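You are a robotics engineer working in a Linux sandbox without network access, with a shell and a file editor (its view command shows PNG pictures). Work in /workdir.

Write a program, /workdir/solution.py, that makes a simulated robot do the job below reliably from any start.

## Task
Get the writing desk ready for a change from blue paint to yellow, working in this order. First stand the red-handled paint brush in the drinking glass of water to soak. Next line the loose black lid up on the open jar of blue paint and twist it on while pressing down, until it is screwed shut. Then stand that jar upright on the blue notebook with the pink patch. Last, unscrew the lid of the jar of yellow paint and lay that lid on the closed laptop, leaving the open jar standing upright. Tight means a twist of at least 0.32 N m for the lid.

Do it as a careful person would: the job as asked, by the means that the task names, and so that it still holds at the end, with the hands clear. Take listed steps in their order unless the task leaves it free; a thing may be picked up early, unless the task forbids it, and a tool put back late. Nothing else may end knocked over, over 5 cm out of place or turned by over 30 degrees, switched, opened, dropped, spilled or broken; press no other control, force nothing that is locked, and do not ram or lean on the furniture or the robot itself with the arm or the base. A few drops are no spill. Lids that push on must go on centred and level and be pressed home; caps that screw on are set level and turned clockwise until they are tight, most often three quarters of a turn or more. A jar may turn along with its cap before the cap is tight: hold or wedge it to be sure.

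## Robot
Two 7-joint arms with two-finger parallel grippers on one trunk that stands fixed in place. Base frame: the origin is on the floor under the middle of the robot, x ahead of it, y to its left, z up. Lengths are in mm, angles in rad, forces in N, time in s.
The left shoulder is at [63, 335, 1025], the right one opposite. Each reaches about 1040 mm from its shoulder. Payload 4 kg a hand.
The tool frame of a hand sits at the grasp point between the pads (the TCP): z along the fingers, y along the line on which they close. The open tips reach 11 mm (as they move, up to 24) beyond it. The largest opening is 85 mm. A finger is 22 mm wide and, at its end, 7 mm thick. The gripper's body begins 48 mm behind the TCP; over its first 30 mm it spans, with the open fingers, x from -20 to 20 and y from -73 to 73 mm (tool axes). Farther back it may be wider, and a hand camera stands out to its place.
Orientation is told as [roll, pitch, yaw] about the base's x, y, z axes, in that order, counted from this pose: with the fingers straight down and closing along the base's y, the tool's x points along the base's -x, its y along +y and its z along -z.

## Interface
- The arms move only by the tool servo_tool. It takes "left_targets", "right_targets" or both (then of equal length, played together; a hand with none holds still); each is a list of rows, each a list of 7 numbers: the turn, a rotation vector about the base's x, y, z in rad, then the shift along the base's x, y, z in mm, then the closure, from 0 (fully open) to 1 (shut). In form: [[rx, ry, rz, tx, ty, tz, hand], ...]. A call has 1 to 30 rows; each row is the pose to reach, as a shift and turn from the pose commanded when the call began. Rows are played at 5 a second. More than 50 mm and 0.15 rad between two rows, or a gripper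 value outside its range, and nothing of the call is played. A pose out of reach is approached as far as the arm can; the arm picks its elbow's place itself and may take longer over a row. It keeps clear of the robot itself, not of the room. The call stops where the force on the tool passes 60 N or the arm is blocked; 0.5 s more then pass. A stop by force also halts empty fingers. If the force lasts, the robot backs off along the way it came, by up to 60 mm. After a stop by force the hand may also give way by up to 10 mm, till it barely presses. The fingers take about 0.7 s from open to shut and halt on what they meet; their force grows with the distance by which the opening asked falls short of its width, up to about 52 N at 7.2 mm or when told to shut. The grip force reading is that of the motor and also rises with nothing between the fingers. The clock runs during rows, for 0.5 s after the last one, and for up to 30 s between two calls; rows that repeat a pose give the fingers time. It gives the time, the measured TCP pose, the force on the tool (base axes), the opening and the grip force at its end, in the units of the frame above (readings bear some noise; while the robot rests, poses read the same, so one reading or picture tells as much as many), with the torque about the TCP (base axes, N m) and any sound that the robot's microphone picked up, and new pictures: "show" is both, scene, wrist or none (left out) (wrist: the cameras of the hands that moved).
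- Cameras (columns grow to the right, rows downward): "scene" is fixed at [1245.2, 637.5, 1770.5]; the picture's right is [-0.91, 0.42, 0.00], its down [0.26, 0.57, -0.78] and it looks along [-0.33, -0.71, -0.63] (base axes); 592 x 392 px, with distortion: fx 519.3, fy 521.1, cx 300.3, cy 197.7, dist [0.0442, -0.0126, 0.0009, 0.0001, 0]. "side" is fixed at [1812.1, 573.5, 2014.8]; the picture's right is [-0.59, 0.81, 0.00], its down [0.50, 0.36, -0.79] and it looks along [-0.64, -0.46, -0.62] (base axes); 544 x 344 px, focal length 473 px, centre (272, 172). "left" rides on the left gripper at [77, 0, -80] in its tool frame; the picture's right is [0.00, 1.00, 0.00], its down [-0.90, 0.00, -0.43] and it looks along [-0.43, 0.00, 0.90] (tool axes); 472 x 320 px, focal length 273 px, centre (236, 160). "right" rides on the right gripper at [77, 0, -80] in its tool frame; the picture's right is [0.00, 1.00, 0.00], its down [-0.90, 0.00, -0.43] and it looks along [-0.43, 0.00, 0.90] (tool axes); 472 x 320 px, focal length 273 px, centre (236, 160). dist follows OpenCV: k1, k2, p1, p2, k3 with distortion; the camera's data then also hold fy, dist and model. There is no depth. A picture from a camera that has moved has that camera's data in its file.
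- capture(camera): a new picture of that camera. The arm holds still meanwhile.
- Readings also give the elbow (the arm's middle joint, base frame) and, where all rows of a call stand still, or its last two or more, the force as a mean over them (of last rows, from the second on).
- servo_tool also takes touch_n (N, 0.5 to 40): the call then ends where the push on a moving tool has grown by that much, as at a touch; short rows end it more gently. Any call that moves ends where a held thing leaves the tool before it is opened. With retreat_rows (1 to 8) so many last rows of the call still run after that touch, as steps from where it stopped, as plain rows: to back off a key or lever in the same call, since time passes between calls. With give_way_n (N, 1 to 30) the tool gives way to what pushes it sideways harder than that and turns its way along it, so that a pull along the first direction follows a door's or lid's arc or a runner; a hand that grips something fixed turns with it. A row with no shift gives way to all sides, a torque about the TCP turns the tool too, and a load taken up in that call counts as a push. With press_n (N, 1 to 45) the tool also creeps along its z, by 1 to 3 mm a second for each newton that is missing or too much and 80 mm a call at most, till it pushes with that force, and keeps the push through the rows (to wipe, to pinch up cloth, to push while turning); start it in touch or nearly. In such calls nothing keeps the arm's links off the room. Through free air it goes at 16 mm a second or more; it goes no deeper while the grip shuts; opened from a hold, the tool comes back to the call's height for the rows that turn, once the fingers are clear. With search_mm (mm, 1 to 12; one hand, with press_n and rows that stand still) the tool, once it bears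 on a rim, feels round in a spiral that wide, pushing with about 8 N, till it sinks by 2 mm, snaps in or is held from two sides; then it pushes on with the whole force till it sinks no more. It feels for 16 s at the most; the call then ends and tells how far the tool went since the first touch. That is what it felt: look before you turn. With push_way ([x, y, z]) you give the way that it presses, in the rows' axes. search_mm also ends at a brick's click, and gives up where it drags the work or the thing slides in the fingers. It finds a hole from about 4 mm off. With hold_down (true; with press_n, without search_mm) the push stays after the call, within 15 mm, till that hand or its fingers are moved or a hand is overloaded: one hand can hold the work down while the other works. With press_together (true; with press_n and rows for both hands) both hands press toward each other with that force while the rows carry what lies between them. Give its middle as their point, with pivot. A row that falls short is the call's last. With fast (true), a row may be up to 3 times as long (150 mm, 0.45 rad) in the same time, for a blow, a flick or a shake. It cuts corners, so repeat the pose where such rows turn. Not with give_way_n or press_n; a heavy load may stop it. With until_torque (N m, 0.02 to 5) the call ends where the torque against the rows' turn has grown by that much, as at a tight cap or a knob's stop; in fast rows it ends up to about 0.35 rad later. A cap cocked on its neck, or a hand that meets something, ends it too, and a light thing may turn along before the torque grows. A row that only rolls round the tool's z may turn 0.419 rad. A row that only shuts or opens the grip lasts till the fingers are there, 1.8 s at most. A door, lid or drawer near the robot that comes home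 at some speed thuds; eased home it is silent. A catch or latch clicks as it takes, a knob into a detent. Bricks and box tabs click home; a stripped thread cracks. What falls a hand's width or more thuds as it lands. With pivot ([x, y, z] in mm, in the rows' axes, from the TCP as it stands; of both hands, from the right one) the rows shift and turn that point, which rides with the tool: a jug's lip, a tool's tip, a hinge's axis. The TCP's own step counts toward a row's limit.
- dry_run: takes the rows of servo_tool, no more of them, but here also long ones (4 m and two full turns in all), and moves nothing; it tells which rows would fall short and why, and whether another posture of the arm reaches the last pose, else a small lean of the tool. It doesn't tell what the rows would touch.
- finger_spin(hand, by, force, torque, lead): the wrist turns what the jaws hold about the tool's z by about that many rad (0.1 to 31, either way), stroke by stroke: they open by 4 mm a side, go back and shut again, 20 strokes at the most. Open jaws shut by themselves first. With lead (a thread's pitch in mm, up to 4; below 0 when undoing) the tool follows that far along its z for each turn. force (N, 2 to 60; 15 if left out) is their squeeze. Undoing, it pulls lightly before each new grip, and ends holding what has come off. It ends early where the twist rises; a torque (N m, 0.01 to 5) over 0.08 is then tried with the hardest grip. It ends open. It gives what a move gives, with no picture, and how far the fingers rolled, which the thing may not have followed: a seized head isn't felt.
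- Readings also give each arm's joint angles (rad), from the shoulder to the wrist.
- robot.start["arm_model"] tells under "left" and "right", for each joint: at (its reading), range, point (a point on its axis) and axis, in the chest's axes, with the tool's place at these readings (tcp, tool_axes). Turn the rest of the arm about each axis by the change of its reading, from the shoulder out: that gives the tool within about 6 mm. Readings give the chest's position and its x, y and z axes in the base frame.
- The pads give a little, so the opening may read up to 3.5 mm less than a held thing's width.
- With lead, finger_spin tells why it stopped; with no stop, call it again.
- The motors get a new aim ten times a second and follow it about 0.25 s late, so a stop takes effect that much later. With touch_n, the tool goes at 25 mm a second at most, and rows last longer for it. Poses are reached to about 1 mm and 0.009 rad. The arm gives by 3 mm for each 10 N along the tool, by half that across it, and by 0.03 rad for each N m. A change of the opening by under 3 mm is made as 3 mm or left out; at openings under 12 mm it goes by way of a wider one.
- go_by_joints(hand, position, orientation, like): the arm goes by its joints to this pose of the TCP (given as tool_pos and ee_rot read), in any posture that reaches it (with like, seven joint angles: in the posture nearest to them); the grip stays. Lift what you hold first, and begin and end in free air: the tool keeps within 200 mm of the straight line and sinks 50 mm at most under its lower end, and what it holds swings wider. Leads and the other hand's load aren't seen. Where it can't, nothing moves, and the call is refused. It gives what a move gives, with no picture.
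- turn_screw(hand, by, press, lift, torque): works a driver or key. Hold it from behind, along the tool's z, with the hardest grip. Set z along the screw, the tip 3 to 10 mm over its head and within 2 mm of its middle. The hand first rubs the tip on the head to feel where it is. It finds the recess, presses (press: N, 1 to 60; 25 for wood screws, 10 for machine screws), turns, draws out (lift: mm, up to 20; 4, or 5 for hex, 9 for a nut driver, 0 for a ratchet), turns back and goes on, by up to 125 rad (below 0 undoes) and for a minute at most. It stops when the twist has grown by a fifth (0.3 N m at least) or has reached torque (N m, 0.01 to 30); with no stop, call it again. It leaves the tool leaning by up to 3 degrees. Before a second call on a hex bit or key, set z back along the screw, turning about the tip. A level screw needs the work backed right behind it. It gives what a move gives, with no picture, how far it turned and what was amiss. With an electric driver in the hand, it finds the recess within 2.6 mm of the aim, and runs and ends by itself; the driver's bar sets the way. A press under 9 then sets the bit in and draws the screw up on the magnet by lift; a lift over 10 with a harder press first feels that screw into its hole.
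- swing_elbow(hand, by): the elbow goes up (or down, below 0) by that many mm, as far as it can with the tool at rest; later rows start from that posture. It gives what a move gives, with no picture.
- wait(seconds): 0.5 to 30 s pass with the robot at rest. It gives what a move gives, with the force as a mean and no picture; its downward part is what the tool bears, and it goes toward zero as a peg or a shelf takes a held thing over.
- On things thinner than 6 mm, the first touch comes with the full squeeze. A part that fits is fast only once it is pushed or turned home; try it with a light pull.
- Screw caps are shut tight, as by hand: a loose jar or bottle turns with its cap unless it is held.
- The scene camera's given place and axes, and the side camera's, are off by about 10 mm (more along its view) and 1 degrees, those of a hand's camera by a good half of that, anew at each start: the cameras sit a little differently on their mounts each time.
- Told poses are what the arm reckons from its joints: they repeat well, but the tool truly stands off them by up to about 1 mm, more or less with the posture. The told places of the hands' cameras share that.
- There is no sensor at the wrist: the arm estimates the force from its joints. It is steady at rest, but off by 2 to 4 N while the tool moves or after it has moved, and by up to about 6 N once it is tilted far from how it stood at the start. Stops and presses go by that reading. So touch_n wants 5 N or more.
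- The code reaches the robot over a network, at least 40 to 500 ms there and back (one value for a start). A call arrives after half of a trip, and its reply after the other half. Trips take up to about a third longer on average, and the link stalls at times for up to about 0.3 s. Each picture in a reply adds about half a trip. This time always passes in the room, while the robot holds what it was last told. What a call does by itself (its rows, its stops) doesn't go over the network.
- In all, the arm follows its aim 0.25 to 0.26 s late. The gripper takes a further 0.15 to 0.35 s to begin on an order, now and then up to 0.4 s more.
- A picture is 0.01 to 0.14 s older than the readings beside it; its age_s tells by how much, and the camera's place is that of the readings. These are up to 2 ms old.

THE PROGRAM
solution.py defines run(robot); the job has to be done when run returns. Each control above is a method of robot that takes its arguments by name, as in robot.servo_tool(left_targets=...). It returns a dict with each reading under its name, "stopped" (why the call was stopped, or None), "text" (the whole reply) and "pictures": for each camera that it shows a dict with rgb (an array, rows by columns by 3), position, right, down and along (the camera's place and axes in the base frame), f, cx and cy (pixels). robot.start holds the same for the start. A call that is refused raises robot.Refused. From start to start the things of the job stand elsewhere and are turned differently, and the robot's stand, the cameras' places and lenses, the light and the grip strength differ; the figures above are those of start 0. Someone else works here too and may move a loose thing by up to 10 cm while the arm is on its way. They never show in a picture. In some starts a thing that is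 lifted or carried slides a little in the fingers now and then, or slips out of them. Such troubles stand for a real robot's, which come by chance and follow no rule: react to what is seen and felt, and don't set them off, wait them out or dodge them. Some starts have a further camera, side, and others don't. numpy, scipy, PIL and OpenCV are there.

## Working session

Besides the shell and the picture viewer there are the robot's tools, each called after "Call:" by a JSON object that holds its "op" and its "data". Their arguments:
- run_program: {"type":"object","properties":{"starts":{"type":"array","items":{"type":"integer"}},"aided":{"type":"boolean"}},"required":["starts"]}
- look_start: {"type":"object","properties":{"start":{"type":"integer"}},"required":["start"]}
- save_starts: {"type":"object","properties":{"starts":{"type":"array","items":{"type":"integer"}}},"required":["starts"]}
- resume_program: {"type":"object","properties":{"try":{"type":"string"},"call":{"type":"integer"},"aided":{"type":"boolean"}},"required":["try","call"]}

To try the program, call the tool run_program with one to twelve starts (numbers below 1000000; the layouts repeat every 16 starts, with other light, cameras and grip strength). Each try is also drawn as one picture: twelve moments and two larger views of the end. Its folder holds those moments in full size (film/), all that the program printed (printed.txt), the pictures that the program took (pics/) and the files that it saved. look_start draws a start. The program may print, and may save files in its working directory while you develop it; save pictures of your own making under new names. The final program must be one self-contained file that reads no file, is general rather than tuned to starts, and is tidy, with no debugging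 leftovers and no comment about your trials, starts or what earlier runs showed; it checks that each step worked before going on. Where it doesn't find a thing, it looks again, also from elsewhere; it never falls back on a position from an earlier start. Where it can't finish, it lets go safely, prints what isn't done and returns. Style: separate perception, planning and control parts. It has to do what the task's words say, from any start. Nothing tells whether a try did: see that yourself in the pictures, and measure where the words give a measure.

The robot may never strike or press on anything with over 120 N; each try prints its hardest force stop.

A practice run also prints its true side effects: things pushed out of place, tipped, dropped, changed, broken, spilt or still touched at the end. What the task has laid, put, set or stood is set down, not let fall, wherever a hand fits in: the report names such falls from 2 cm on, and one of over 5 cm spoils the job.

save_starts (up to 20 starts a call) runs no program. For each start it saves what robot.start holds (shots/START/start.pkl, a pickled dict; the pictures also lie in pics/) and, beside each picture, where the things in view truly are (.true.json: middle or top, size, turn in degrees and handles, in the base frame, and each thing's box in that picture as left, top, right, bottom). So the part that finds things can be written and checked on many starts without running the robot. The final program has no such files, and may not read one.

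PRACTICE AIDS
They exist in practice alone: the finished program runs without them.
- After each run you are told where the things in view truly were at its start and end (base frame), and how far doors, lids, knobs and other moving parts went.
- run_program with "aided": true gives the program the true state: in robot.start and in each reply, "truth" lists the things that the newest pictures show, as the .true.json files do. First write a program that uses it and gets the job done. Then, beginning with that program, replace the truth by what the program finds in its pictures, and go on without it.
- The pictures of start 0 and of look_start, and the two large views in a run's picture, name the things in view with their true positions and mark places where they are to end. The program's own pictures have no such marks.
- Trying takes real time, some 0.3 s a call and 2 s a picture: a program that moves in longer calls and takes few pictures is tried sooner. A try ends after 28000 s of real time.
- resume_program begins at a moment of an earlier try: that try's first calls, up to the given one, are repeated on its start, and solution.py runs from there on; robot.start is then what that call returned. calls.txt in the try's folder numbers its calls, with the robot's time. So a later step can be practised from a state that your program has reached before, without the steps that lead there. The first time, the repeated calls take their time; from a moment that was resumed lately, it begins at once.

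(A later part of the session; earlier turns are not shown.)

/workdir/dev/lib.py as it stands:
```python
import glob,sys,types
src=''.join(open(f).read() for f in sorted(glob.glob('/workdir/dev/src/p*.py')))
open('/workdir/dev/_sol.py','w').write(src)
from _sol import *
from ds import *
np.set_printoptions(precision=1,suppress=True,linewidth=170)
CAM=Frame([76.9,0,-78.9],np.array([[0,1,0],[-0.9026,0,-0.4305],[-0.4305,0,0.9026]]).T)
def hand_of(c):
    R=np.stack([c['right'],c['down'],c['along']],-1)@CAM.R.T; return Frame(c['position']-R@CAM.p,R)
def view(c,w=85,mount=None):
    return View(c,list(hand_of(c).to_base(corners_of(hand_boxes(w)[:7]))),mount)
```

```bash
cd /workdir/dev; wc -l src/*; cat src/p4_control.py
```

```text
  240 src/p1_geometry.py
  460 src/p2_perception.py
  495 src/p3_planning.py
  157 src/p4_control.py
  305 src/p5_skills.py
  151 src/p6_job.py
 1808 total


# ======================================================================================
# Control: moving, gripping, feeling and looking
# ======================================================================================

FINGERS_DOWN = np.diag([-1.0, 1.0, -1.0])  # the tool's axes at zero roll, pitch and yaw
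MOST_ROWS = 30
FAST, SLOW, CREEP = 35.0, 12.0, 1.5  # mm a row


class Rig:
    """The robot with its two arms and its latest readings."""

    def __init__(self, robot):
        self.robot, self.readings = robot, dict(robot.start)
        self.left, self.right = Arm(self, "left", 135 * DEG), Arm(self, "right", -30 * DEG)

    def call(self, control, **arguments):
        try:
            reply = getattr(self.robot, control)(**arguments)
        except self.robot.Refused as refusal:
            raise Trouble(f"{control} was refused: {refusal}") from refusal
        self.readings.update(reply)
        return reply

    def other(self, arm):
        return self.right if arm is self.left else self.left

    def view(self, arm, picture):
        """A picture of this arm's camera, without what the hands hide."""
        other = self.other(arm)
        boxes = corners_of(hand_boxes(arm.opening)[:FINGER_BOXES])
        others = corners_of(np.r_[hand_boxes(other.opening), WRIST_BOXES])
        return View(picture, [*arm.pose.to_base(boxes), *other.pose.to_base(others)], arm.calibration)


class Arm:
    def __init__(self, rig, side, middle_heading):
        self.rig, self.side, self.middle_heading = rig, side, middle_heading
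        self.closure, self.calibration = 0.0, None

    def read(self, name):
        return np.array(self.rig.readings[f"{self.side}_{name}"], float)

    @property
    def opening(self):
        return float(self.read("grip_width"))

    @property
    def frame(self):
        return Frame(self.read("tool_pos"), Rotation.from_euler("xyz", self.read("ee_rot")).as_matrix() @ FINGERS_DOWN)

    @property
    def pose(self):
        frame = self.frame
        heading = self.middle_heading + wrapped(heading_of(frame.R[:, 1]) + np.pi / 2 - self.middle_heading)
        return Pose(frame.p, heading, np.arctan2(frame.R[2, 0], -frame.R[2, 2]))

    def look(self):
        return self.rig.view(self, self.rig.call("capture", camera=self.side)["pictures"][self.side])

    def rows(self, poses):
        here = self.frame
        turns = Rotation.from_matrix(poses.R @ here.R.T).as_rotvec()
        return np.c_[turns, poses.p - here.p, np.full(len(turns), self.closure)].tolist()

    def play(self, rows, **options):
        """Gives the reason for which the rows were stopped, or None."""
        return self.rig.call("servo_tool", **{f"{self.side}_targets": rows}, **options)["stopped"]

    def follow(self, route, step, turn=0.12, **options):
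        """Go along the waypoints. Gives the reason of a stop, or None."""
        poses = sampled([self.pose, *route], step, turn)
        for first in range(0, len(poses.p), MOST_ROWS):
            stop = self.play(self.rows(poses[first:first + MOST_ROWS]), **options)
            if stop:
                return stop
        return None

    def move(self, *route, step=SLOW, within=4.0, **options):
        """Go along the waypoints and end within so many mm of the last one."""
        goal = route[-1]
        for waypoints in (route, [goal], [goal]):
            stop = self.follow(waypoints, step, **options)
            if stop:
                raise Trouble(f"the {self.side} hand was {stop}")
            miss = max(length(self.frame.p - goal.p), 60 * length(self.frame.R - goal.R).max())
            if miss < within:
                return
            if length(self.read("ft_force")) > 15:
                break
        if miss > 4.0:
            raise Trouble(f"the {self.side} hand fell {miss:.0f} mm short")

    def bring(self, *route):
        """Take a load along the waypoints, a short way at a time. Tells whether it stayed put in the fingers."""
        width, poses = self.opening, sampled([self.pose, *route], SLOW, 0.1)
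        for first in range(0, len(poses.p), 4):
            part = poses[first:first + 4]
            if self.play(self.rows(part)) or abs(self.opening - width) > 2 or length(self.frame.p - part.p[-1]) > 6:
                return False
        return True

    def approach(self, grip):
        """Go in to a grip along the fingers, so slowly that they would not strike anything hard."""
        self.move(grip.backed(STANDOFF - 15), grip, step=5.0, within=1.5, touch_n=12)

    def jump(self, pose, like):
        """Go by joints, into the posture nearest to the given angles."""
        angles = Rotation.from_matrix(pose.R @ FINGERS_DOWN).as_euler("xyz")
        self.rig.call("go_by_joints", hand=self.side, position=pose.p.tolist(), orientation=angles.tolist(), like=like)
        self.move(pose)

    def open_to(self, opening):
        self.closure = 1 - opening / FULL_OPENING
        self.play([[0.0] * 6 + [self.closure]] * 2)

    def grasp(self, width, tolerance=3.5):
        """Shut the fingers on something of this width."""
        self.open_to(0.0)
        if abs(self.opening - width) > tolerance:
            raise Trouble(f"the {self.side} hand grips {self.opening:.0f} mm instead of {width:.0f}")

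    @property
    def holding(self):
        return self.closure == 1 and self.opening > 2.5

    def creep(self, rise, **options):
        """Go slowly up or down. Tells whether something stopped the hand on the way."""
        held, count = self.holding, min(MOST_ROWS, 1 + int(abs(rise) / CREEP))
        rows = [[0.0] * 5 + [z, self.closure] for z in np.linspace(0, rise, count + 1)[1:].tolist()]
        stop = self.play(rows, **options)
        if held and not self.holding:
            raise Trouble(f"the {self.side} hand lost what it held")
        return stop is not None

    def touch_down(self, height):
        """Go down until the hand bears on something. Gives how far over the expected height that is.

        A stretched arm feels little of a force, so the last steps go by whether the hand still follows.
        """
        self.creep(height + 3 - self.pose.p[2], touch_n=6)
        aim = self.pose.p[2]
        while self.pose.p[2] - aim < 1.3:
            if aim < height - 22:
                raise Trouble(f"the {self.side} hand felt nothing where it expected to")
            aim = min(aim, self.pose.p[2]) - 1
            self.creep(-1.0)
        self.creep(1.5)
        return self.pose.p[2] - height

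    def twist(self, axis, angle, **options):
        """Turn about the vertical through a point, following a thread. Tells whether it was stopped."""
        turns = np.linspace(0, angle, 1 + min(MOST_ROWS, int(np.ceil(abs(angle) / 0.08))))[1:]
        poses = self.pose.turned(turns, axis).shifted(THREAD_PITCH * turns[:, None] / (2 * np.pi) * UP)
        return self.play(self.rows(poses), **options) is not None
```

```bash
cd /workdir/dev; cat src/p5_skills.py
```

```text
HUB = Pose([520.0, -355.0, 1030.0], -30 * DEG)  # where the right hand is free to turn
RIGHT_POSTURE = [0.0, 0.35, 0.0, 1.45, 0.0, 1.35, -0.5]  # at the hub, with shoulder and wrist unwound
LEFT_POSTURE = [0.8, 1.0, 0.3, 1.8, 0.0, -1.0, 2.5]  # with the elbow inward, high over the chair
VANTAGES = (  # the place looked at (along, deep), the hand's heading and tilt, the camera's distance
    [(110, 80, 30, 0, 400), (200, 50, -75, 45, 400), (350, 170, -45, 45, 420), (390, 180, 25, 22, 400),
     (520, 170, 10, 35, 410), (720, 220, 15, 52, 480)],
    [(660, 110, 45, 42, 440), (560, 260, -15, 55, 500), (430, 80, -30, 25, 410), (380, 240, -30, 30, 380),
     (140, 80, -90, 35, 380), (110, 140, 60, 0, 400)])
SEATING_OFFSETS = np.array([(0, 0), (2.5, 0), (-2.5, 0), (0, 2), (0, -2), (6, 0), (-6, 0)])  # along the tool's x and y
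SNUG, TIGHT = 0.45, 0.85  # N m as read; the reading is coarse, so the aim lies well over the 0.32 asked
NUDGE = 0.02  # the lid is tightened by so much at a time
PULL = 24.0  # a lid that rises so far under a light pull is not on its thread


@dataclass
class Load:
    """What the right hand carries: its name, and its foot and outline in the tool's frame."""
    name: str
    foot: np.ndarray
    points: np.ndarray
    origin: Pose = None  # the grip with which it was taken off the desk


class Hands:
    """What the two hands can do together, and what they know of the desk."""

    def __init__(self, robot):
        self.rig = Rig(robot)
        self.left, self.right = self.rig.left, self.rig.right
        self.world, self.load = World(), None
        self.overview = None  # what the parked left hand saw as the last survey began

    def obstacles(self, arm, *without):
        other = self.rig.other(arm)
        return Obstacles(self.world, without, (other.pose, other.opening))

    def travel(self, arm, goal):
        points = hand_points(round(arm.opening))
        if arm is self.right and self.load:
            obstacles = self.obstacles(arm, self.load.name)
            arm.move(*plan_travel(arm.side, arm.pose, goal, obstacles, points, self.load.points), step=SLOW, turn=0.07)
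        else:
            arm.move(*plan_travel(arm.side, arm.pose, goal, self.obstacles(arm), points), step=FAST)

    def get_ready(self):
        """Find the desk, bring both arms into their postures and calibrate the left camera."""
        views = [self.rig.view(arm, self.rig.robot.start["pictures"][arm.side]) for arm in (self.left, self.right)]
        for heading in (-180, -105, -30):
            self.right.move(Pose(HUB.p, heading * DEG), step=FAST)
            if self.world.desk is None:
                views.append(self.right.look())
                self.world.desk = find_desk(views)
        if self.world.desk is None:
            raise Trouble("the desk is not to be seen")
        park, views = parking_pose(self.world.desk), []
        self.left.jump(park, LEFT_POSTURE)
        for along, rise, turn, tilt in ((-90, 30, 25, 10), (0, 70, 5, 20), (70, 20, -10, 5), (0, 0, 0, 0)):
            self.left.move(Pose(park.p + along * self.world.desk.along + rise * UP, park.heading + turn * DEG,
                                park.tilt + tilt * DEG), step=FAST)
            views.append(self.left.look())
        self.left.calibration = calibrate(views, self.left.frame)

    def stand_back(self):
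        """Bring both hands away from the desk, and their arms into their usual postures."""
        self.travel(self.right, HUB)
        joints = self.right.read("joint angles")
        if joints[[1, 5]].min() < 0 or abs(joints[[0, 4]]).max() > 1.5:
            self.right.jump(HUB, RIGHT_POSTURE)
        park = parking_pose(self.world.desk)
        if length(self.left.pose.p - park.p) > 30:
            self.travel(self.left, park)
            self.left.jump(park, LEFT_POSTURE)

    def survey(self, wanted):
        """Look the desk over, from further places if one of the wanted things does not show."""
        self.right.open_to(FULL_OPENING)
        self.stand_back()
        self.overview, views = self.left.look(), []
        for vantages in VANTAGES:
            for along, deep, heading, tilt, distance in vantages:
                vantage = looking_pose(self.world.desk.point(along, deep), heading * DEG, tilt * DEG, distance)
                self.travel(self.right, vantage)
                views.append(self.right.look())
            if self.right.calibration is None:
                self.right.calibration = calibrate(views, self.right.frame)
                views = [View(view.picture, view.blockers, self.right.calibration) for view in views]
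                self.world.desk = find_desk(views) or self.world.desk
            world = find_things(views, self.world)
            missing = [name for name in wanted(world) if getattr(world, name) is None]
            if not missing:
                self.world = world
                return
        raise Trouble("there is no sign of the " + " and the ".join(missing).replace("_", " "))

    def look_again(self, name):
        """Make sure that a round thing is still in its place, and measure that from nearby."""
        foot = find_again([self.right.look()], self.world, name)
        if foot is None:
            raise Trouble(f"the {name.replace('_', ' ')} is no longer where it was")
        shift = foot - getattr(self.world, name)
        setattr(self.world, name, foot)
        return shift

    def take(self, name, handle, grip):
        """Take hold of a round thing with the right hand."""
        self.right.open_to(handle.opening)
        self.travel(self.right, grip.backed(STANDOFF))
        grip = grip.shifted(self.look_again(name))
        self.right.approach(grip)
        self.right.grasp(handle.width)
        self.take_up(name, getattr(self.world, name), grip)
        self.right.move(grip.shifted((CRUISING[MAT_Z] - MAT_Z) * UP))

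    def take_up(self, name, foot, origin=None):
        """Note that the right hand now holds a round thing."""
        hand = self.right.frame
        self.load = Load(name, hand.to_own(foot), hand.to_own(outline_of(name, foot)), origin)

    def release(self, opening):
        """Open the right hand and draw it back."""
        self.right.open_to(opening)
        self.load = None
        self.right.move(self.right.pose.backed(STANDOFF))

    def carry(self, name, cost_of):
        """Set a round thing down at a place that cost_of rates well. Tells whether there was one."""
        if self.load:
            setattr(self.world, name, self.right.frame.to_base(self.load.foot))
        carry = plan_carry(self.world, name, cost_of, self.obstacles(self.right, name), self.load and self.right.pose)
        if carry is None:
            return False
        if not self.load:
            self.take(name, carry.handle, carry.grip)
        lifted = self.right.pose.shifted((carry.route[0].p[2] - self.right.pose.p[2]) * UP)
        arrived = self.right.bring(lifted, *carry.route[1:])
        foot = self.right.frame.to_base(self.load.foot)
        setattr(self.world, name, at_height(foot, self.world.surface(foot)))
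        if self.right.holding:
            self.right.touch_down(self.right.pose.p[2] - foot[2] + self.world.surface(foot))
        self.release(carry.handle.opening)
        if not arrived:
            raise Trouble(f"the {name.replace('_', ' ')} has slipped")
        return True

    def hold_jar(self, name, station):
        """Steady a jar with the left hand, under the eye of the right one, and measure where it then is."""
        self.left.open_to(JAR_OPENING)
        self.travel(self.left, station.hold.backed(STANDOFF))
        self.right.open_to(LID_OPENING)
        grip = neck_grip(getattr(self.world, name), np.mean(station.sweep), station.tilt)
        self.travel(self.right, grip.backed(STANDOFF))
        hold = station.hold.shifted(self.look_again(name))
        self.left.move(hold.backed(STANDOFF - 15), hold, within=2.0)
        self.left.grasp(JAR_HANDLES[0].width)
        self.look_again(name)

    def free_jar(self):
        """Open the left hand and draw it back, if it is at a jar."""
        if self.left.closure == 1:
            self.left.open_to(JAR_OPENING)
        if self.left.pose.p[2] < MAT_Z + 60 and self.world.desk.coordinates(self.left.pose.p)[1] > 10:
            self.left.move(self.left.pose.backed(STANDOFF))

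    def screw_stroke(self, jar, angle, **options):
        """Turn the lid clockwise while pressing it down. Gives the angle turned, and whether it was stopped."""
        start = self.right.pose.heading
        stopped = self.right.twist(jar, -angle, press_n=10, push_way=(-UP).tolist(), **options)
        if not self.right.holding:
            raise Trouble("the lid has left the fingers")
        return start - self.right.pose.heading, stopped

    def tighten(self, jar, most):
        """Nudge the lid on, and read its twist at rest. Gives the angle turned, and whether it is tight."""
        turned = 0.0
        for _ in range(int(most / NUDGE)):
            turned += self.screw_stroke(jar, NUDGE)[0]
            if self.right.read("ft_torque")[2] > TIGHT:
                return turned, True
        return turned, False

    def seat_lid(self, jar, station):
        """Set the held lid on a jar and turn it until a pull shows its thread to have caught. Gives the angle turned.

        Its height alone does not tell, since it may have slid in the fingers.
        """
        seated = neck_grip(jar, station.sweep[1], station.tilt).shifted(3 * UP)
        self.travel(self.right, seated.shifted(27 * UP))
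        for aside in SEATING_OFFSETS:
            self.right.move(seated.shifted(seated.R[:, :2] @ aside + 18 * UP), within=1.5)
            if self.right.touch_down(seated.p[2]) > 3 or aside.any():
                self.right.play([[0.0] * 6 + [1.0]] * 2, press_n=10, search_mm=6)
            turned, _ = self.screw_stroke(jar, station.span, until_torque=SNUG)
            self.right.creep(9)
            if self.right.creep(PULL, touch_n=8):
                return turned
        raise Trouble("the lid does not catch on the jar's thread")

    def regrip_lid(self, jar, heading, tilt, rise):
        """Take the lid on a jar anew, at another heading."""
        self.right.open_to(REGRIP_OPENING)
        self.right.follow([self.right.pose.shifted(5 * UP)], SLOW)
        self.right.move(*neck_grip(jar, np.linspace(self.right.pose.heading, heading, 7)[1:], tilt).shifted(rise * UP),
                        within=2.0)
        self.right.grasp(LID_HANDLE.width)

    def screw_on(self, jar, station, turned):
        """Go on turning the lid clockwise until it is tight."""
        snug = False
        while turned < 3 * np.pi:
            self.regrip_lid(jar, station.sweep[1], station.tilt, 1.0)
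            if snug:
                angle, stopped = self.tighten(jar, min(station.span, 0.6))
            else:
                angle, stopped = self.screw_stroke(jar, station.span, until_torque=SNUG)
            turned += angle
            if stopped and snug and turned < 0.5 * np.pi:
                raise Trouble("the lid is stuck askew on the jar")
            if stopped and snug:
                return
            snug = stopped
        raise Trouble("the lid turns without getting tight")

    def unscrew(self, jar, station):
        """Turn the lid counterclockwise until a light pull lifts it off."""
        grip, turned = neck_grip(jar, station.sweep[0], station.tilt), 0.0
        self.travel(self.right, grip.backed(STANDOFF))
        self.right.approach(grip)
        self.right.grasp(LID_HANDLE.width)
        while 0 < turned < 1.4 * np.pi or self.right.creep(PULL, touch_n=8):
            if turned > 5 * np.pi:
                raise Trouble("the lid does not come off")
            self.regrip_lid(jar, station.sweep[0], station.tilt, min(3.0, THREAD_PITCH * turned / (2 * np.pi)))
            self.right.twist(jar, station.span, until_torque=2.0)
            turned += max(self.right.pose.heading - station.sweep[0], 0.2)
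            grip = self.right.pose
        self.take_up("lid", lid_on(jar) + (self.right.pose.p[2] - grip.p[2] + 3) * UP)

    def take_brush(self, place=BRUSH_GRIP, turn=0.0, tilt=0.0):
        """Pick the lying brush up. Gives it in the tool's frame."""
        brush = self.world.brush
        self.right.open_to(BRUSH_OPENING)
        self.travel(self.right, brush_grip(brush.foot, brush.heading, place, turn, tilt).backed(STANDOFF))
        brush = find_brush_again([self.right.look()], brush)
        if brush is None:
            raise Trouble("the brush is no longer where it was")
        grip = brush_grip(brush.foot, brush.heading, place, turn, tilt)
        self.right.approach(grip)
        self.right.grasp(7.0, 4.5)
        self.world.brush = gripped_brush(brush, place, turn)
        held = self.world.brush.mapped(grip.to_own)
        self.load = Load("brush", held.tip, brush_points(held), grip)
        self.right.move(grip.shifted(25 * UP))
        return held

    def fetch_brush(self):
        """Lay a brush that has come to lie awkwardly back on the notebook."""
        how, landing = plan_brush_fetch(self.world, self.obstacles(self.right, "brush"))
        self.take_brush(*how)
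        self.travel(self.right, landing.shifted(25 * UP))
        self.right.touch_down(landing.p[2])
        self.release(BRUSH_OPENING)

    def watch_glass(self):
        """Make sure with the left camera that the glass has stayed in place since the survey."""
        view = self.left.look()
        if glass_change(self.overview, view, self.world.glass) > 0.12:
            raise Trouble("the glass is no longer where it was")
        return view

    def stand_brush(self, lean, held):
        """Let the held brush down into the glass, and let go of it there."""
        glass = self.world.glass
        self.travel(self.right, soaking_pose(glass, max(lean, -15 * DEG), held).shifted(BRUSH_HOVER * UP))
        held = find_held_brush(self.overview, self.watch_glass(), self.right.frame, held)
        if held is None:
            raise Trouble("the brush is not to be seen in the hand")
        goal = soaking_pose(glass, lean, held)
        self.right.move(goal.shifted(BRUSH_HOVER * UP))
        try:
            if self.right.follow([goal], 5.0, touch_n=7) and self.right.pose.p[2] > goal.p[2] + 30:
                raise Trouble("the brush does not go into the glass")
            self.watch_glass()
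        except Trouble:
            self.right.move(goal.shifted(BRUSH_HOVER * UP))
            raise
        self.world.brush = held.mapped(self.right.frame.to_base)
        self.release(BRUSH_OPENING)

    def let_go(self):
        """Set down what the right hand carries and draw both hands clear."""
        if self.load and self.right.holding and self.load.origin is None:
            self.free_jar()
            self.carry("lid", lambda feet: regrip_costs(self.world, feet))
        elif self.load and self.right.holding:
            origin = self.load.origin
            if apart(self.right.pose.p, origin.p) > 8:
                self.travel(self.right, origin.shifted(30 * UP))
            self.right.touch_down(origin.p[2])
        if self.right.pose.p[2] < MAT_Z + 200:
            opening = self.right.opening
            self.release(min(FULL_OPENING, opening + 16) if self.right.holding else max(opening, 20))
        self.load = None
        self.free_jar()
```

```bash
cd /workdir/dev; cat src/p6_job.py
```

```text
# ======================================================================================
# The job
# ======================================================================================

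class Job:
    ROUNDS = 16  # of looking and acting; five or six do when all goes well

    def __init__(self, robot):
        self.hands = Hands(robot)
        self.lid_tight = self.lid_laid = self.glass_shifted = False
        self.steps = [("stand the brush in the glass", self.brush_soaks, self.soak_brush),
                      ("screw the lid onto the blue jar", lambda: self.lid_tight, self.close_blue_jar),
                      ("stand the blue jar on the notebook", self.jar_on_notebook, self.shelve_blue_jar),
                      ("lay the yellow jar's lid on the laptop", self.yellow_jar_open, self.open_yellow_jar)]

    @property
    def world(self):
        return self.hands.world

    def brush_soaks(self):
        return self.world.brush is not None and self.world.brush.standing

    def jar_on_notebook(self):
        return self.lid_tight and self.world.notebook.inset(self.world.blue_jar) > JAR_RADIUS

    def yellow_jar_open(self):
        """A lid that was felt to land on the laptop counts as there unless it shows elsewhere."""
        world = self.world
        return (self.lid_tight and "yellow_jar" not in world.capped
                and (self.lid_laid if world.lid is None else world.laptop.inset(world.lid) > 0))

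    def wanted(self, world):
        """The things that have to show on the desk."""
        jar = "yellow_jar" if self.lid_tight else "blue_jar"
        loose = ["lid"] if jar not in world.capped and not self.lid_laid else []
        return ["notebook", "laptop", "brush", "glass", "blue_jar", "yellow_jar", *loose]

    def find_station(self, name, tilts):
        """Make room, as far as needed, for both hands to work on a jar."""
        def fetched():
            return plan_station(self.world, name, tilts) or (
                self.hands.carry(name, lambda feet: station_costs(self.world, name, tilts, feet))
                and plan_station(self.world, name, tilts))

        station = fetched()
        if not station and self.world.lid is not None and self.world.notebook.inset(self.world.lid) < 0:
            station = self.hands.carry("lid", lambda feet: parking_costs(self.world, feet)) and fetched()
        if not station and not self.brush_soaks() and not self.glass_shifted:
            self.glass_shifted = self.hands.carry("glass", lambda feet: glass_costs(self.world, name, feet))
            station = self.glass_shifted and fetched()
        if not station:
            raise Trouble(f"there is no room to work on the {name.replace('_', ' ')}")
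        return station

    def soak_brush(self):
        """The blue jar is made accessible first, since the standing brush may bar the way to it."""
        hands, brush = self.hands, self.world.brush
        grip = brush_grip(brush.foot, brush.heading)
        if brush_room(hands.obstacles(hands.right, "brush"), grip) < 0:
            hands.fetch_brush()
        elif not self.lid_tight and not plan_station(self.world, "blue_jar", [0.0]):
            self.find_station("blue_jar", [0.0])
        else:
            lean = plan_lean(self.world, brush.mapped(grip.to_own), hands.obstacles(hands.right, "brush", "glass"))
            hands.stand_brush(lean, hands.take_brush())

    def close_blue_jar(self):
        hands, station = self.hands, self.find_station("blue_jar", [0.0])
        hands.hold_jar("blue_jar", station)
        jar = self.world.blue_jar
        if "blue_jar" in self.world.capped:
            hands.unscrew(jar, station)
        else:
            grips = free_grips(UPRIGHT_LID_HANDLE, self.world.lid, hands.obstacles(hands.right, "lid"))
            if not grips:
                raise Trouble("there is no room to take the lid")
            hands.take("lid", LID_HANDLE, grips[0])
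        turned = hands.seat_lid(jar, station)
        hands.load, self.world.lid, self.world.capped = None, None, self.world.capped | {"blue_jar"}
        hands.screw_on(jar, station, turned)
        self.lid_tight = True
        hands.release(LID_OPENING)
        hands.free_jar()

    def shelve_blue_jar(self):
        if not self.hands.carry("blue_jar", lambda feet: slab_costs(self.world.notebook, feet)):
            raise Trouble("there is no way for the blue jar to the notebook")

    def open_yellow_jar(self):
        hands = self.hands
        if "yellow_jar" in self.world.capped:
            enough = tilt_for_laptop(self.world)
            tilts = sorted(np.arange(0, 37, 6) * DEG, key=lambda tilt: (tilt < enough, tilt))
            station = self.find_station("yellow_jar", tilts)
            hands.hold_jar("yellow_jar", station)
            hands.unscrew(self.world.yellow_jar, station)
            self.world.capped -= {"yellow_jar"}
            hands.free_jar()

        def lay_lid():
            return hands.carry("lid", lambda feet: slab_costs(self.world.laptop, feet))

        if not (lay_lid() or hands.carry("lid", lambda feet: regrip_costs(self.world, feet)) and lay_lid()):
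            raise Trouble("there is no way for the lid to the laptop")
        self.lid_laid = True

    def undone(self):
        return [(words, action) for words, done, action in self.steps if not done()]

    def give_up(self, trouble):
        print(f"Stopping: {trouble}.")
        try:
            self.hands.let_go()
        except Trouble as further:
            print(f"The hands are not clear: {further}.")
        print("Not done: " + "; ".join(words for words, _ in self.undone()) + ".")

    def look_round(self):
        """Survey the desk; once more if something is missing, since it may have been on the move."""
        try:
            self.hands.survey(self.wanted)
        except Trouble as trouble:
            print(f"While looking the desk over: {trouble}.")
            self.hands.let_go()
            self.hands.survey(self.wanted)

    def work(self):
        """Look the desk over and do the first step that is not done, until none is left."""
        self.hands.get_ready()
        for _ in range(self.ROUNDS):
            self.look_round()
            if not self.undone():
                return
            words, action = self.undone()[0]
            try:
                action()
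            except Trouble as trouble:
                print(f"While trying to {words}: {trouble}.")
                self.hands.let_go()
        raise Trouble("too many attempts have failed")


def run(robot):
    job = Job(robot)
    try:
        job.work()
        print("All steps are done.")
    except Trouble as trouble:
        job.give_up(trouble)
```

```bash
cd /workdir/dev; cat src/p1_geometry.py; cat x5.py; cat fk.py; cat build.sh; cat trace.py
```

```text
"""Change a writing desk over from blue paint to yellow.

The right hand fetches, sets down and twists; the left hand steadies a jar near the desk's
front edge and lends its camera. The parts below are: geometry, perception, planning, control
and the job itself. Lengths are in mm and angles in rad, in the robot's base frame.
"""
import copy
import itertools
from dataclasses import dataclass, replace
from functools import cached_property, lru_cache

import cv2
import numpy as np
from scipy import ndimage, optimize, sparse
from scipy.sparse.csgraph import dijkstra
from scipy.spatial.transform import Rotation

# ======================================================================================
# Geometry: sizes of the things, poses and the desk's frame
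# ======================================================================================

DEG = np.pi / 180
UP = np.array([0.0, 0.0, 1.0])

DESK_Z, MAT_Z, NOTEBOOK_Z, LAPTOP_Z = 760.0, 761.0, 772.0, 778.0  # heights of the tops
NOTEBOOK_SIZE, LAPTOP_SIZE = (200.0, 170.0), (310.0, 220.0)
LID_RADIUS, LID_HEIGHT, THREAD_PITCH = 25.5, 14.3, 4.0
JAR_RADIUS, CAPPED_HEIGHT = 30.0, 72.0
GLASS_RADIUS, GLASS_HEIGHT, GLASS_FLOOR = 42.0, 125.0, 9.0
BRUSH_LENGTH, BRUSH_RADIUS = 240.0, 4.2
FULL_OPENING = 85.0


class Trouble(Exception):
    """A step did not go as planned and has to be looked at afresh."""


def unit(vector):
    return vector / np.linalg.norm(vector, axis=-1, keepdims=True)


def length(vector):
    return np.linalg.norm(vector, axis=-1)


def level(heading):
    """The horizontal unit vector(s) of the given heading(s)."""
    heading = np.asarray(heading, float)
    return np.stack([np.cos(heading), np.sin(heading), np.zeros_like(heading)], -1)


def heading_of(vector):
    return np.arctan2(vector[..., 1], vector[..., 0])


def wrapped(angle):
    return (angle + np.pi) % (2 * np.pi) - np.pi


def at_height(point, z):
    point = np.array(point, float)
    point[..., 2] = z
    return point


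def apart(a, b):
    """Horizontal distance."""
    return length((a - b)[..., :2])


class Frame:
    """One frame, or an array of them: origin p and axes R (as columns)."""

    def __init__(self, p, R):
        self.p, self.R = np.asarray(p, float), R

    def to_base(self, points):
        return points @ np.swapaxes(self.R, -1, -2) + (self.p[..., None, :] if self.p.ndim > 1 else self.p)

    def to_own(self, points):
        return (points - self.p) @ self.R


class Pose(Frame):
    """Tool poses: the camera's side faces a heading, and the fingers tilt from straight down toward it."""

    def __init__(self, p, heading, tilt=0.0):
        shape = np.broadcast_shapes(np.shape(p)[:-1], np.shape(heading), np.shape(tilt))
        self.heading, self.tilt = np.broadcast_to(heading, shape), np.broadcast_to(tilt, shape)
        ahead, cos, sin = level(self.heading), np.cos(self.tilt)[..., None], np.sin(self.tilt)[..., None]
        x, z = cos * ahead + sin * UP, sin * ahead - cos * UP
        super().__init__(np.broadcast_to(p, shape + (3,)), np.stack([x, np.cross(z, x), z], -1))

    def __getitem__(self, index):
        return Pose(self.p[index], self.heading[index], self.tilt[index])

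    @property
    def knot(self):
        """Place, heading and tilt as five numbers."""
        return np.concatenate([self.p, self.heading[..., None], self.tilt[..., None]], -1)

    def shifted(self, shift):
        return Pose(self.p + shift, self.heading, self.tilt)

    def backed(self, distance):
        """Drawn back along the fingers."""
        return self.shifted(-np.asarray(distance)[..., None] * self.R[..., 2])

    def turned(self, angle, pivot):
        """Turned about the vertical through the pivot."""
        arm = self.p - pivot
        swung = length(arm[..., :2])[..., None] * level(heading_of(arm) + angle)
        return Pose(pivot + swung + arm * UP, self.heading + angle, self.tilt)


def pose_at(knots):
    return Pose(knots[..., :3], knots[..., 3], knots[..., 4])


def sampled(route, step, turn):
    """Poses along the straight legs of a route, without its first one."""
    knots, legs = [pose.knot for pose in route], []
    for a, b in zip(knots, knots[1:]):
        count = int(np.ceil(max(length((b - a)[:3]) / step, length((b - a)[3:]) / turn, 0.5)))
        legs.append(np.linspace(a, b, count + 1)[1:])
    return pose_at(np.concatenate(legs))


@dataclass
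class Desk:
    """The desk's frame: from its front corner at the window, along the front edge and in depth."""
    corner: np.ndarray
    inward: float  # heading from the front edge to the wall

    @property
    def along(self):
        return level(self.inward + np.pi / 2)

    def point(self, along, deep, z=MAT_Z):
        along, deep = np.asarray(along, float)[..., None], np.asarray(deep, float)[..., None]
        return at_height(self.corner + along * self.along + deep * level(self.inward), z)

    def coordinates(self, point):
        return (point - self.corner) @ self.along, (point - self.corner) @ level(self.inward)

    def grid(self, along, deep, step, z=MAT_Z):
        return self.point(*np.meshgrid(np.arange(*along, step), np.arange(*deep, step), indexing="ij"), z)


@dataclass
class Slab:
    """A flat rectangular thing: the middle of its top, the heading of its long side, its size."""
    top: np.ndarray
    heading: float
    size: tuple

    def inset(self, point):
        """How far inside the outline a point lies."""
        offset = point - self.top
        return np.minimum(self.size[0] / 2 - abs(offset @ level(self.heading)),
                          self.size[1] / 2 - abs(offset @ level(self.heading + np.pi / 2)))


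@dataclass
class Brush:
    tip: np.ndarray  # the end of the bristles
    end: np.ndarray  # the end of the handle

    @property
    def axis(self):
        return unit(self.end - self.tip)

    @property
    def heading(self):
        return heading_of(self.axis)

    @property
    def foot(self):
        """The point under the middle of a brush that lies."""
        return self.at(BRUSH_LENGTH / 2) - BRUSH_RADIUS * UP

    @property
    def standing(self):
        return self.axis[2] > 0.5

    def at(self, distances):
        """Points so far from the tip."""
        return self.tip + np.asarray(distances, float)[..., None] * self.axis

    def mapped(self, change):
        """The same brush in other coordinates."""
        return Brush(*change(np.array([self.tip, self.end])))


@dataclass
class World:
    """Where things were last seen. Round things are given by the middle of their foot."""
    desk: Desk = None
    notebook: Slab = None
    laptop: Slab = None
    brush: Brush = None
    glass: np.ndarray = None
    blue_jar: np.ndarray = None
    yellow_jar: np.ndarray = None
    lid: np.ndarray = None  # the lid that lies loose
    capped: frozenset = frozenset()  # the names of the jars that have a lid on
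    doubt: float = 0.0  # by so much more the places may be off, where they are only foreseen

    def surface(self, point):
        """The height of what a thing rests on at this place."""
        z = np.full(np.shape(point)[:-1], MAT_Z)
        for slab in (self.notebook, self.laptop):
            if slab is not None:
                z = np.where(slab.inset(point) > 0, slab.top[2], z)
        return z


FINGER_BOXES = 7  # so many of a hand's boxes, from the first, are fingers and palm
WRIST_BOXES = np.array([[(-40, -40, -200), (40, 40, -95)], [(-50, -50, -370), (50, 50, -200)]], float)


def tip_reach(opening):
    """How far the finger tips stand beyond the tool's point at this opening."""
    return np.sqrt(57.0 ** 2 - (opening / 2 - 4.9) ** 2) - 32.5


def hand_boxes(opening):
    """The hand's outline as boxes (low corner, high corner) in the tool's frame, fingers first."""
    tip, half, knuckle = tip_reach(opening), opening / 2, 58.0 + 0.22 * opening
    fingers = [((-11, half, tip - 10), (11, half + 7, tip)),
               ((-11, half, tip - 41), (11, half + 13, tip - 10)),
               ((-17, min(half, 30), -100), (17, knuckle, tip - 41))]
    mirrored = [((a[0], -b[1], a[2]), (b[0], -a[1], b[2])) for a, b in fingers]
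    body = [((-20, -30, -95), (20, 30, -48)),  # palm
            ((-62, -18, -132), (-36, 18, -80)),  # connector
            ((66, -17, -125), (102, 17, -86)),  # camera
            ((38, -6, -135), (66, 6, -108)),  # its stalk
            ((38, -46, -200), (88, 46, -138))]  # wrist module
    return np.array(fingers + mirrored + body, float)



def run(robot):
    rig = Rig(robot)
    for arm in (rig.left, rig.right):
        print(arm.pose.knot.tolist(), arm.opening)
from lib import *
M=pickle.load(open(sorted(glob.glob('/workdir/shots/*/start.pkl'))[0],'rb'))['arm_model']
def fk(q,side='right'):
    m=M[side]; R=np.eye(3); t=np.zeros(3); pts=[]
    for a,p,x,v in zip(m['at'],np.array(m['point']),np.array(m['axis']),q):
        pts.append(R@p+t+[0,0,1024.8]); Q=Rotation.from_rotvec(unit(x)*(v-a)).as_matrix(); t=R@(p-Q@p)+t; R=R@Q
    return Frame(R@m['tcp']+t+[0,0,1024.8],R@np.array(m['tool_axes']).T),pts[3],pts[5]
if __name__=='__main__':
    for q in ([0,.35,0,1.45,0,1.35,-.5],[.15,.4,0,1.55,0,.2,0],[.15,.4,0,1.55,0,.3,0],[.1,.4,0,1.5,0,.3,0],[-0.48,0.46,-0.66,1.42,-2.86,-1.35,2.43]):
        f,e,w=fk(q); print(q,f.p,'h%.0f t%.0f'%((heading_of(f.R[:,1])+np.pi/2)/DEG,np.arctan2(f.R[2,0],-f.R[2,2])/DEG),'elbow',e,'wrist',w)
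#!/bin/bash
# build.sh [extra files...] -> solution.py ; with no args: final build
cd /workdir/dev; cat src/p*.py "$@" > /workdir/solution.py; python3 -m py_compile /workdir/solution.py && wc -l /workdir/solution.py


# ---- dev trace
import time as _time, sys as _sys
_call=Rig.call; _n=[0]; _t0=_time.time()
def T(*a):
    with open('trace.txt','a') as f: print(*a,file=f)
def _f(x,d=1): return '['+' '.join(f'{v:.{d}f}' for v in np.ravel(x))+']'
_last=set()
def _truth(rig,reply):
    _seen.append(reply.get('truth') or [])
    for t in reply.get('truth') or []:
        k=(t['name'],str(t.get('centre')),t.get('yaw'),t.get('tilt'))
        if t['name'] in('lid','paint jar','paint brush','drinking glass','notebook','laptop') and k not in _last: _last.add(k); T('      truth',*k)
def _traced(self,control,**a):
    fr=_sys._getframe(1); names=[]
    while fr and fr.f_code.co_name!='run': names.append(fr.f_code.co_name); fr=fr.f_back
    try: r=_call(self,control,**a)
    except Trouble as e: T('REFUSED',control,e); raise
    _n[0]+=1; side=a.get('hand') or a.get('camera') or('left' if 'left_targets' in a else 'right')
    who='/'.join(n for n in names[::-1] if n not in('play','follow','do','attempt'))
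    if control=='capture': T(_n[0],who,side); _truth(self,r); return r
    if control=='dry_run': T(_n[0],who,r['text'][:200]); return r
    arm=getattr(self,side); P=arm.pose; o=self.left if arm is self.right else self.right
    opts={k:v for k,v in a.items() if not k.endswith('targets') and k not in('like','position','orientation','hand')}
    T(_n[0],f"{r.get('clock')}",who,side[0].upper(),len(a.get(side+'_targets',[])),opts or '',_f(P.p),f'h{P.heading/DEG:.1f} t{P.tilt/DEG:.1f} w{arm.opening:.1f}'+(f' g{float(arm.read("gripper_force")):.0f}' if 'grasp' in names else ''),'F',_f(arm.read('ft_force'),0),'Tz',_f(arm.read('ft_torque')[2],2),'oTz',_f(o.read('ft_torque')[2],2),'q',_f(arm.read('joint angles'),1),(r['stopped'] or '')[:90],*[l for l in r['text'].split('\n') if 'sound' in l or 'heard' in l or 'search' in l])
    return r
Rig.call=_traced
def _wrap(name,fmt):
    f=globals()[name]
    def g(*a,**k):
        t=_time.process_time(); r=f(*a,**k); t=_time.process_time()-t
        if name!='plan_travel' or t>1: T('   >',name,fmt(r,*a),f'{t:.1f}s')
        return r
    globals()[name]=g
_o=lambda x:None if x is None else _f(x)
def _w(w,*a): return f"{set(w.capped)} "+' '.join(f'{n} {_o(getattr(w,n))}' for n in('glass','blue_jar','yellow_jar','lid'))+f" brush {w.brush and _f(w.brush.at(120))+_f(w.brush.axis,2)} nb {w.notebook and _f(w.notebook.top)} lap {w.laptop and _f(w.laptop.top)}"
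_wrap('find_things',_w); _wrap('find_again',lambda r,v,w,n:f'{n} {_o(r)}'); _wrap('calibrate',lambda r,*v:_f(r.mount)); _wrap('plan_brush_fetch',lambda r,*a:f'{r[0][0]} turn{r[0][1]/DEG:.0f} t{r[0][2]/DEG:.0f} to {_f(r[1].p)} h{r[1].heading/DEG:.0f}')
_wrap('find_held_brush',lambda r,v0,v,h,held:f'{r and _f(r.tip)+_f(r.axis,2)} expected {_f(held.tip)}'); _wrap('find_brush_again',lambda r,*a:r and _f(r.at(120))+_f(r.axis,2))
_wrap('plan_carry',lambda c,w,n,*a:c and f'{n} {c.handle.grip.__name__} h{c.grip.heading/DEG:.0f} t{c.grip.tilt/DEG:.0f} lift{c.route[0].p[2]-c.grip.p[2]:.0f} to {_f(c.route[-1].p)}')
_wrap('glass_change',lambda r,*a:f'{r:.3f}'); _wrap('plan_travel',lambda r,*a:' '.join(_f(p.p,0) for p in r))
_print=print
def print(*a,**k):
    _print(*a,**k)
    if 'file' not in k: T('PRINT',*a)
import pickle as _pk
_ft=find_things; _k=[0]; _seen=[]
def _plain(x):
    import dataclasses
    return {f.name:_plain(getattr(x,f.name)) for f in dataclasses.fields(x)} if dataclasses.is_dataclass(x) else x
def find_things(views,before):
    w=_ft(views,before); _k[0]+=1
    _pk.dump(dict(views=[({**v.picture,'rgb':cv2.imencode('.png',v.picture['rgb'])[1]},[np.float32(b) for b in v.blockers]) for v in views],cal=_plain(views[0].calibration),before=_plain(before),after=_plain(w),truth=[t for x in _seen[-len(views):] for t in x]),open(f'survey{_k[0]:02d}.pkl','wb'))
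    return w
```

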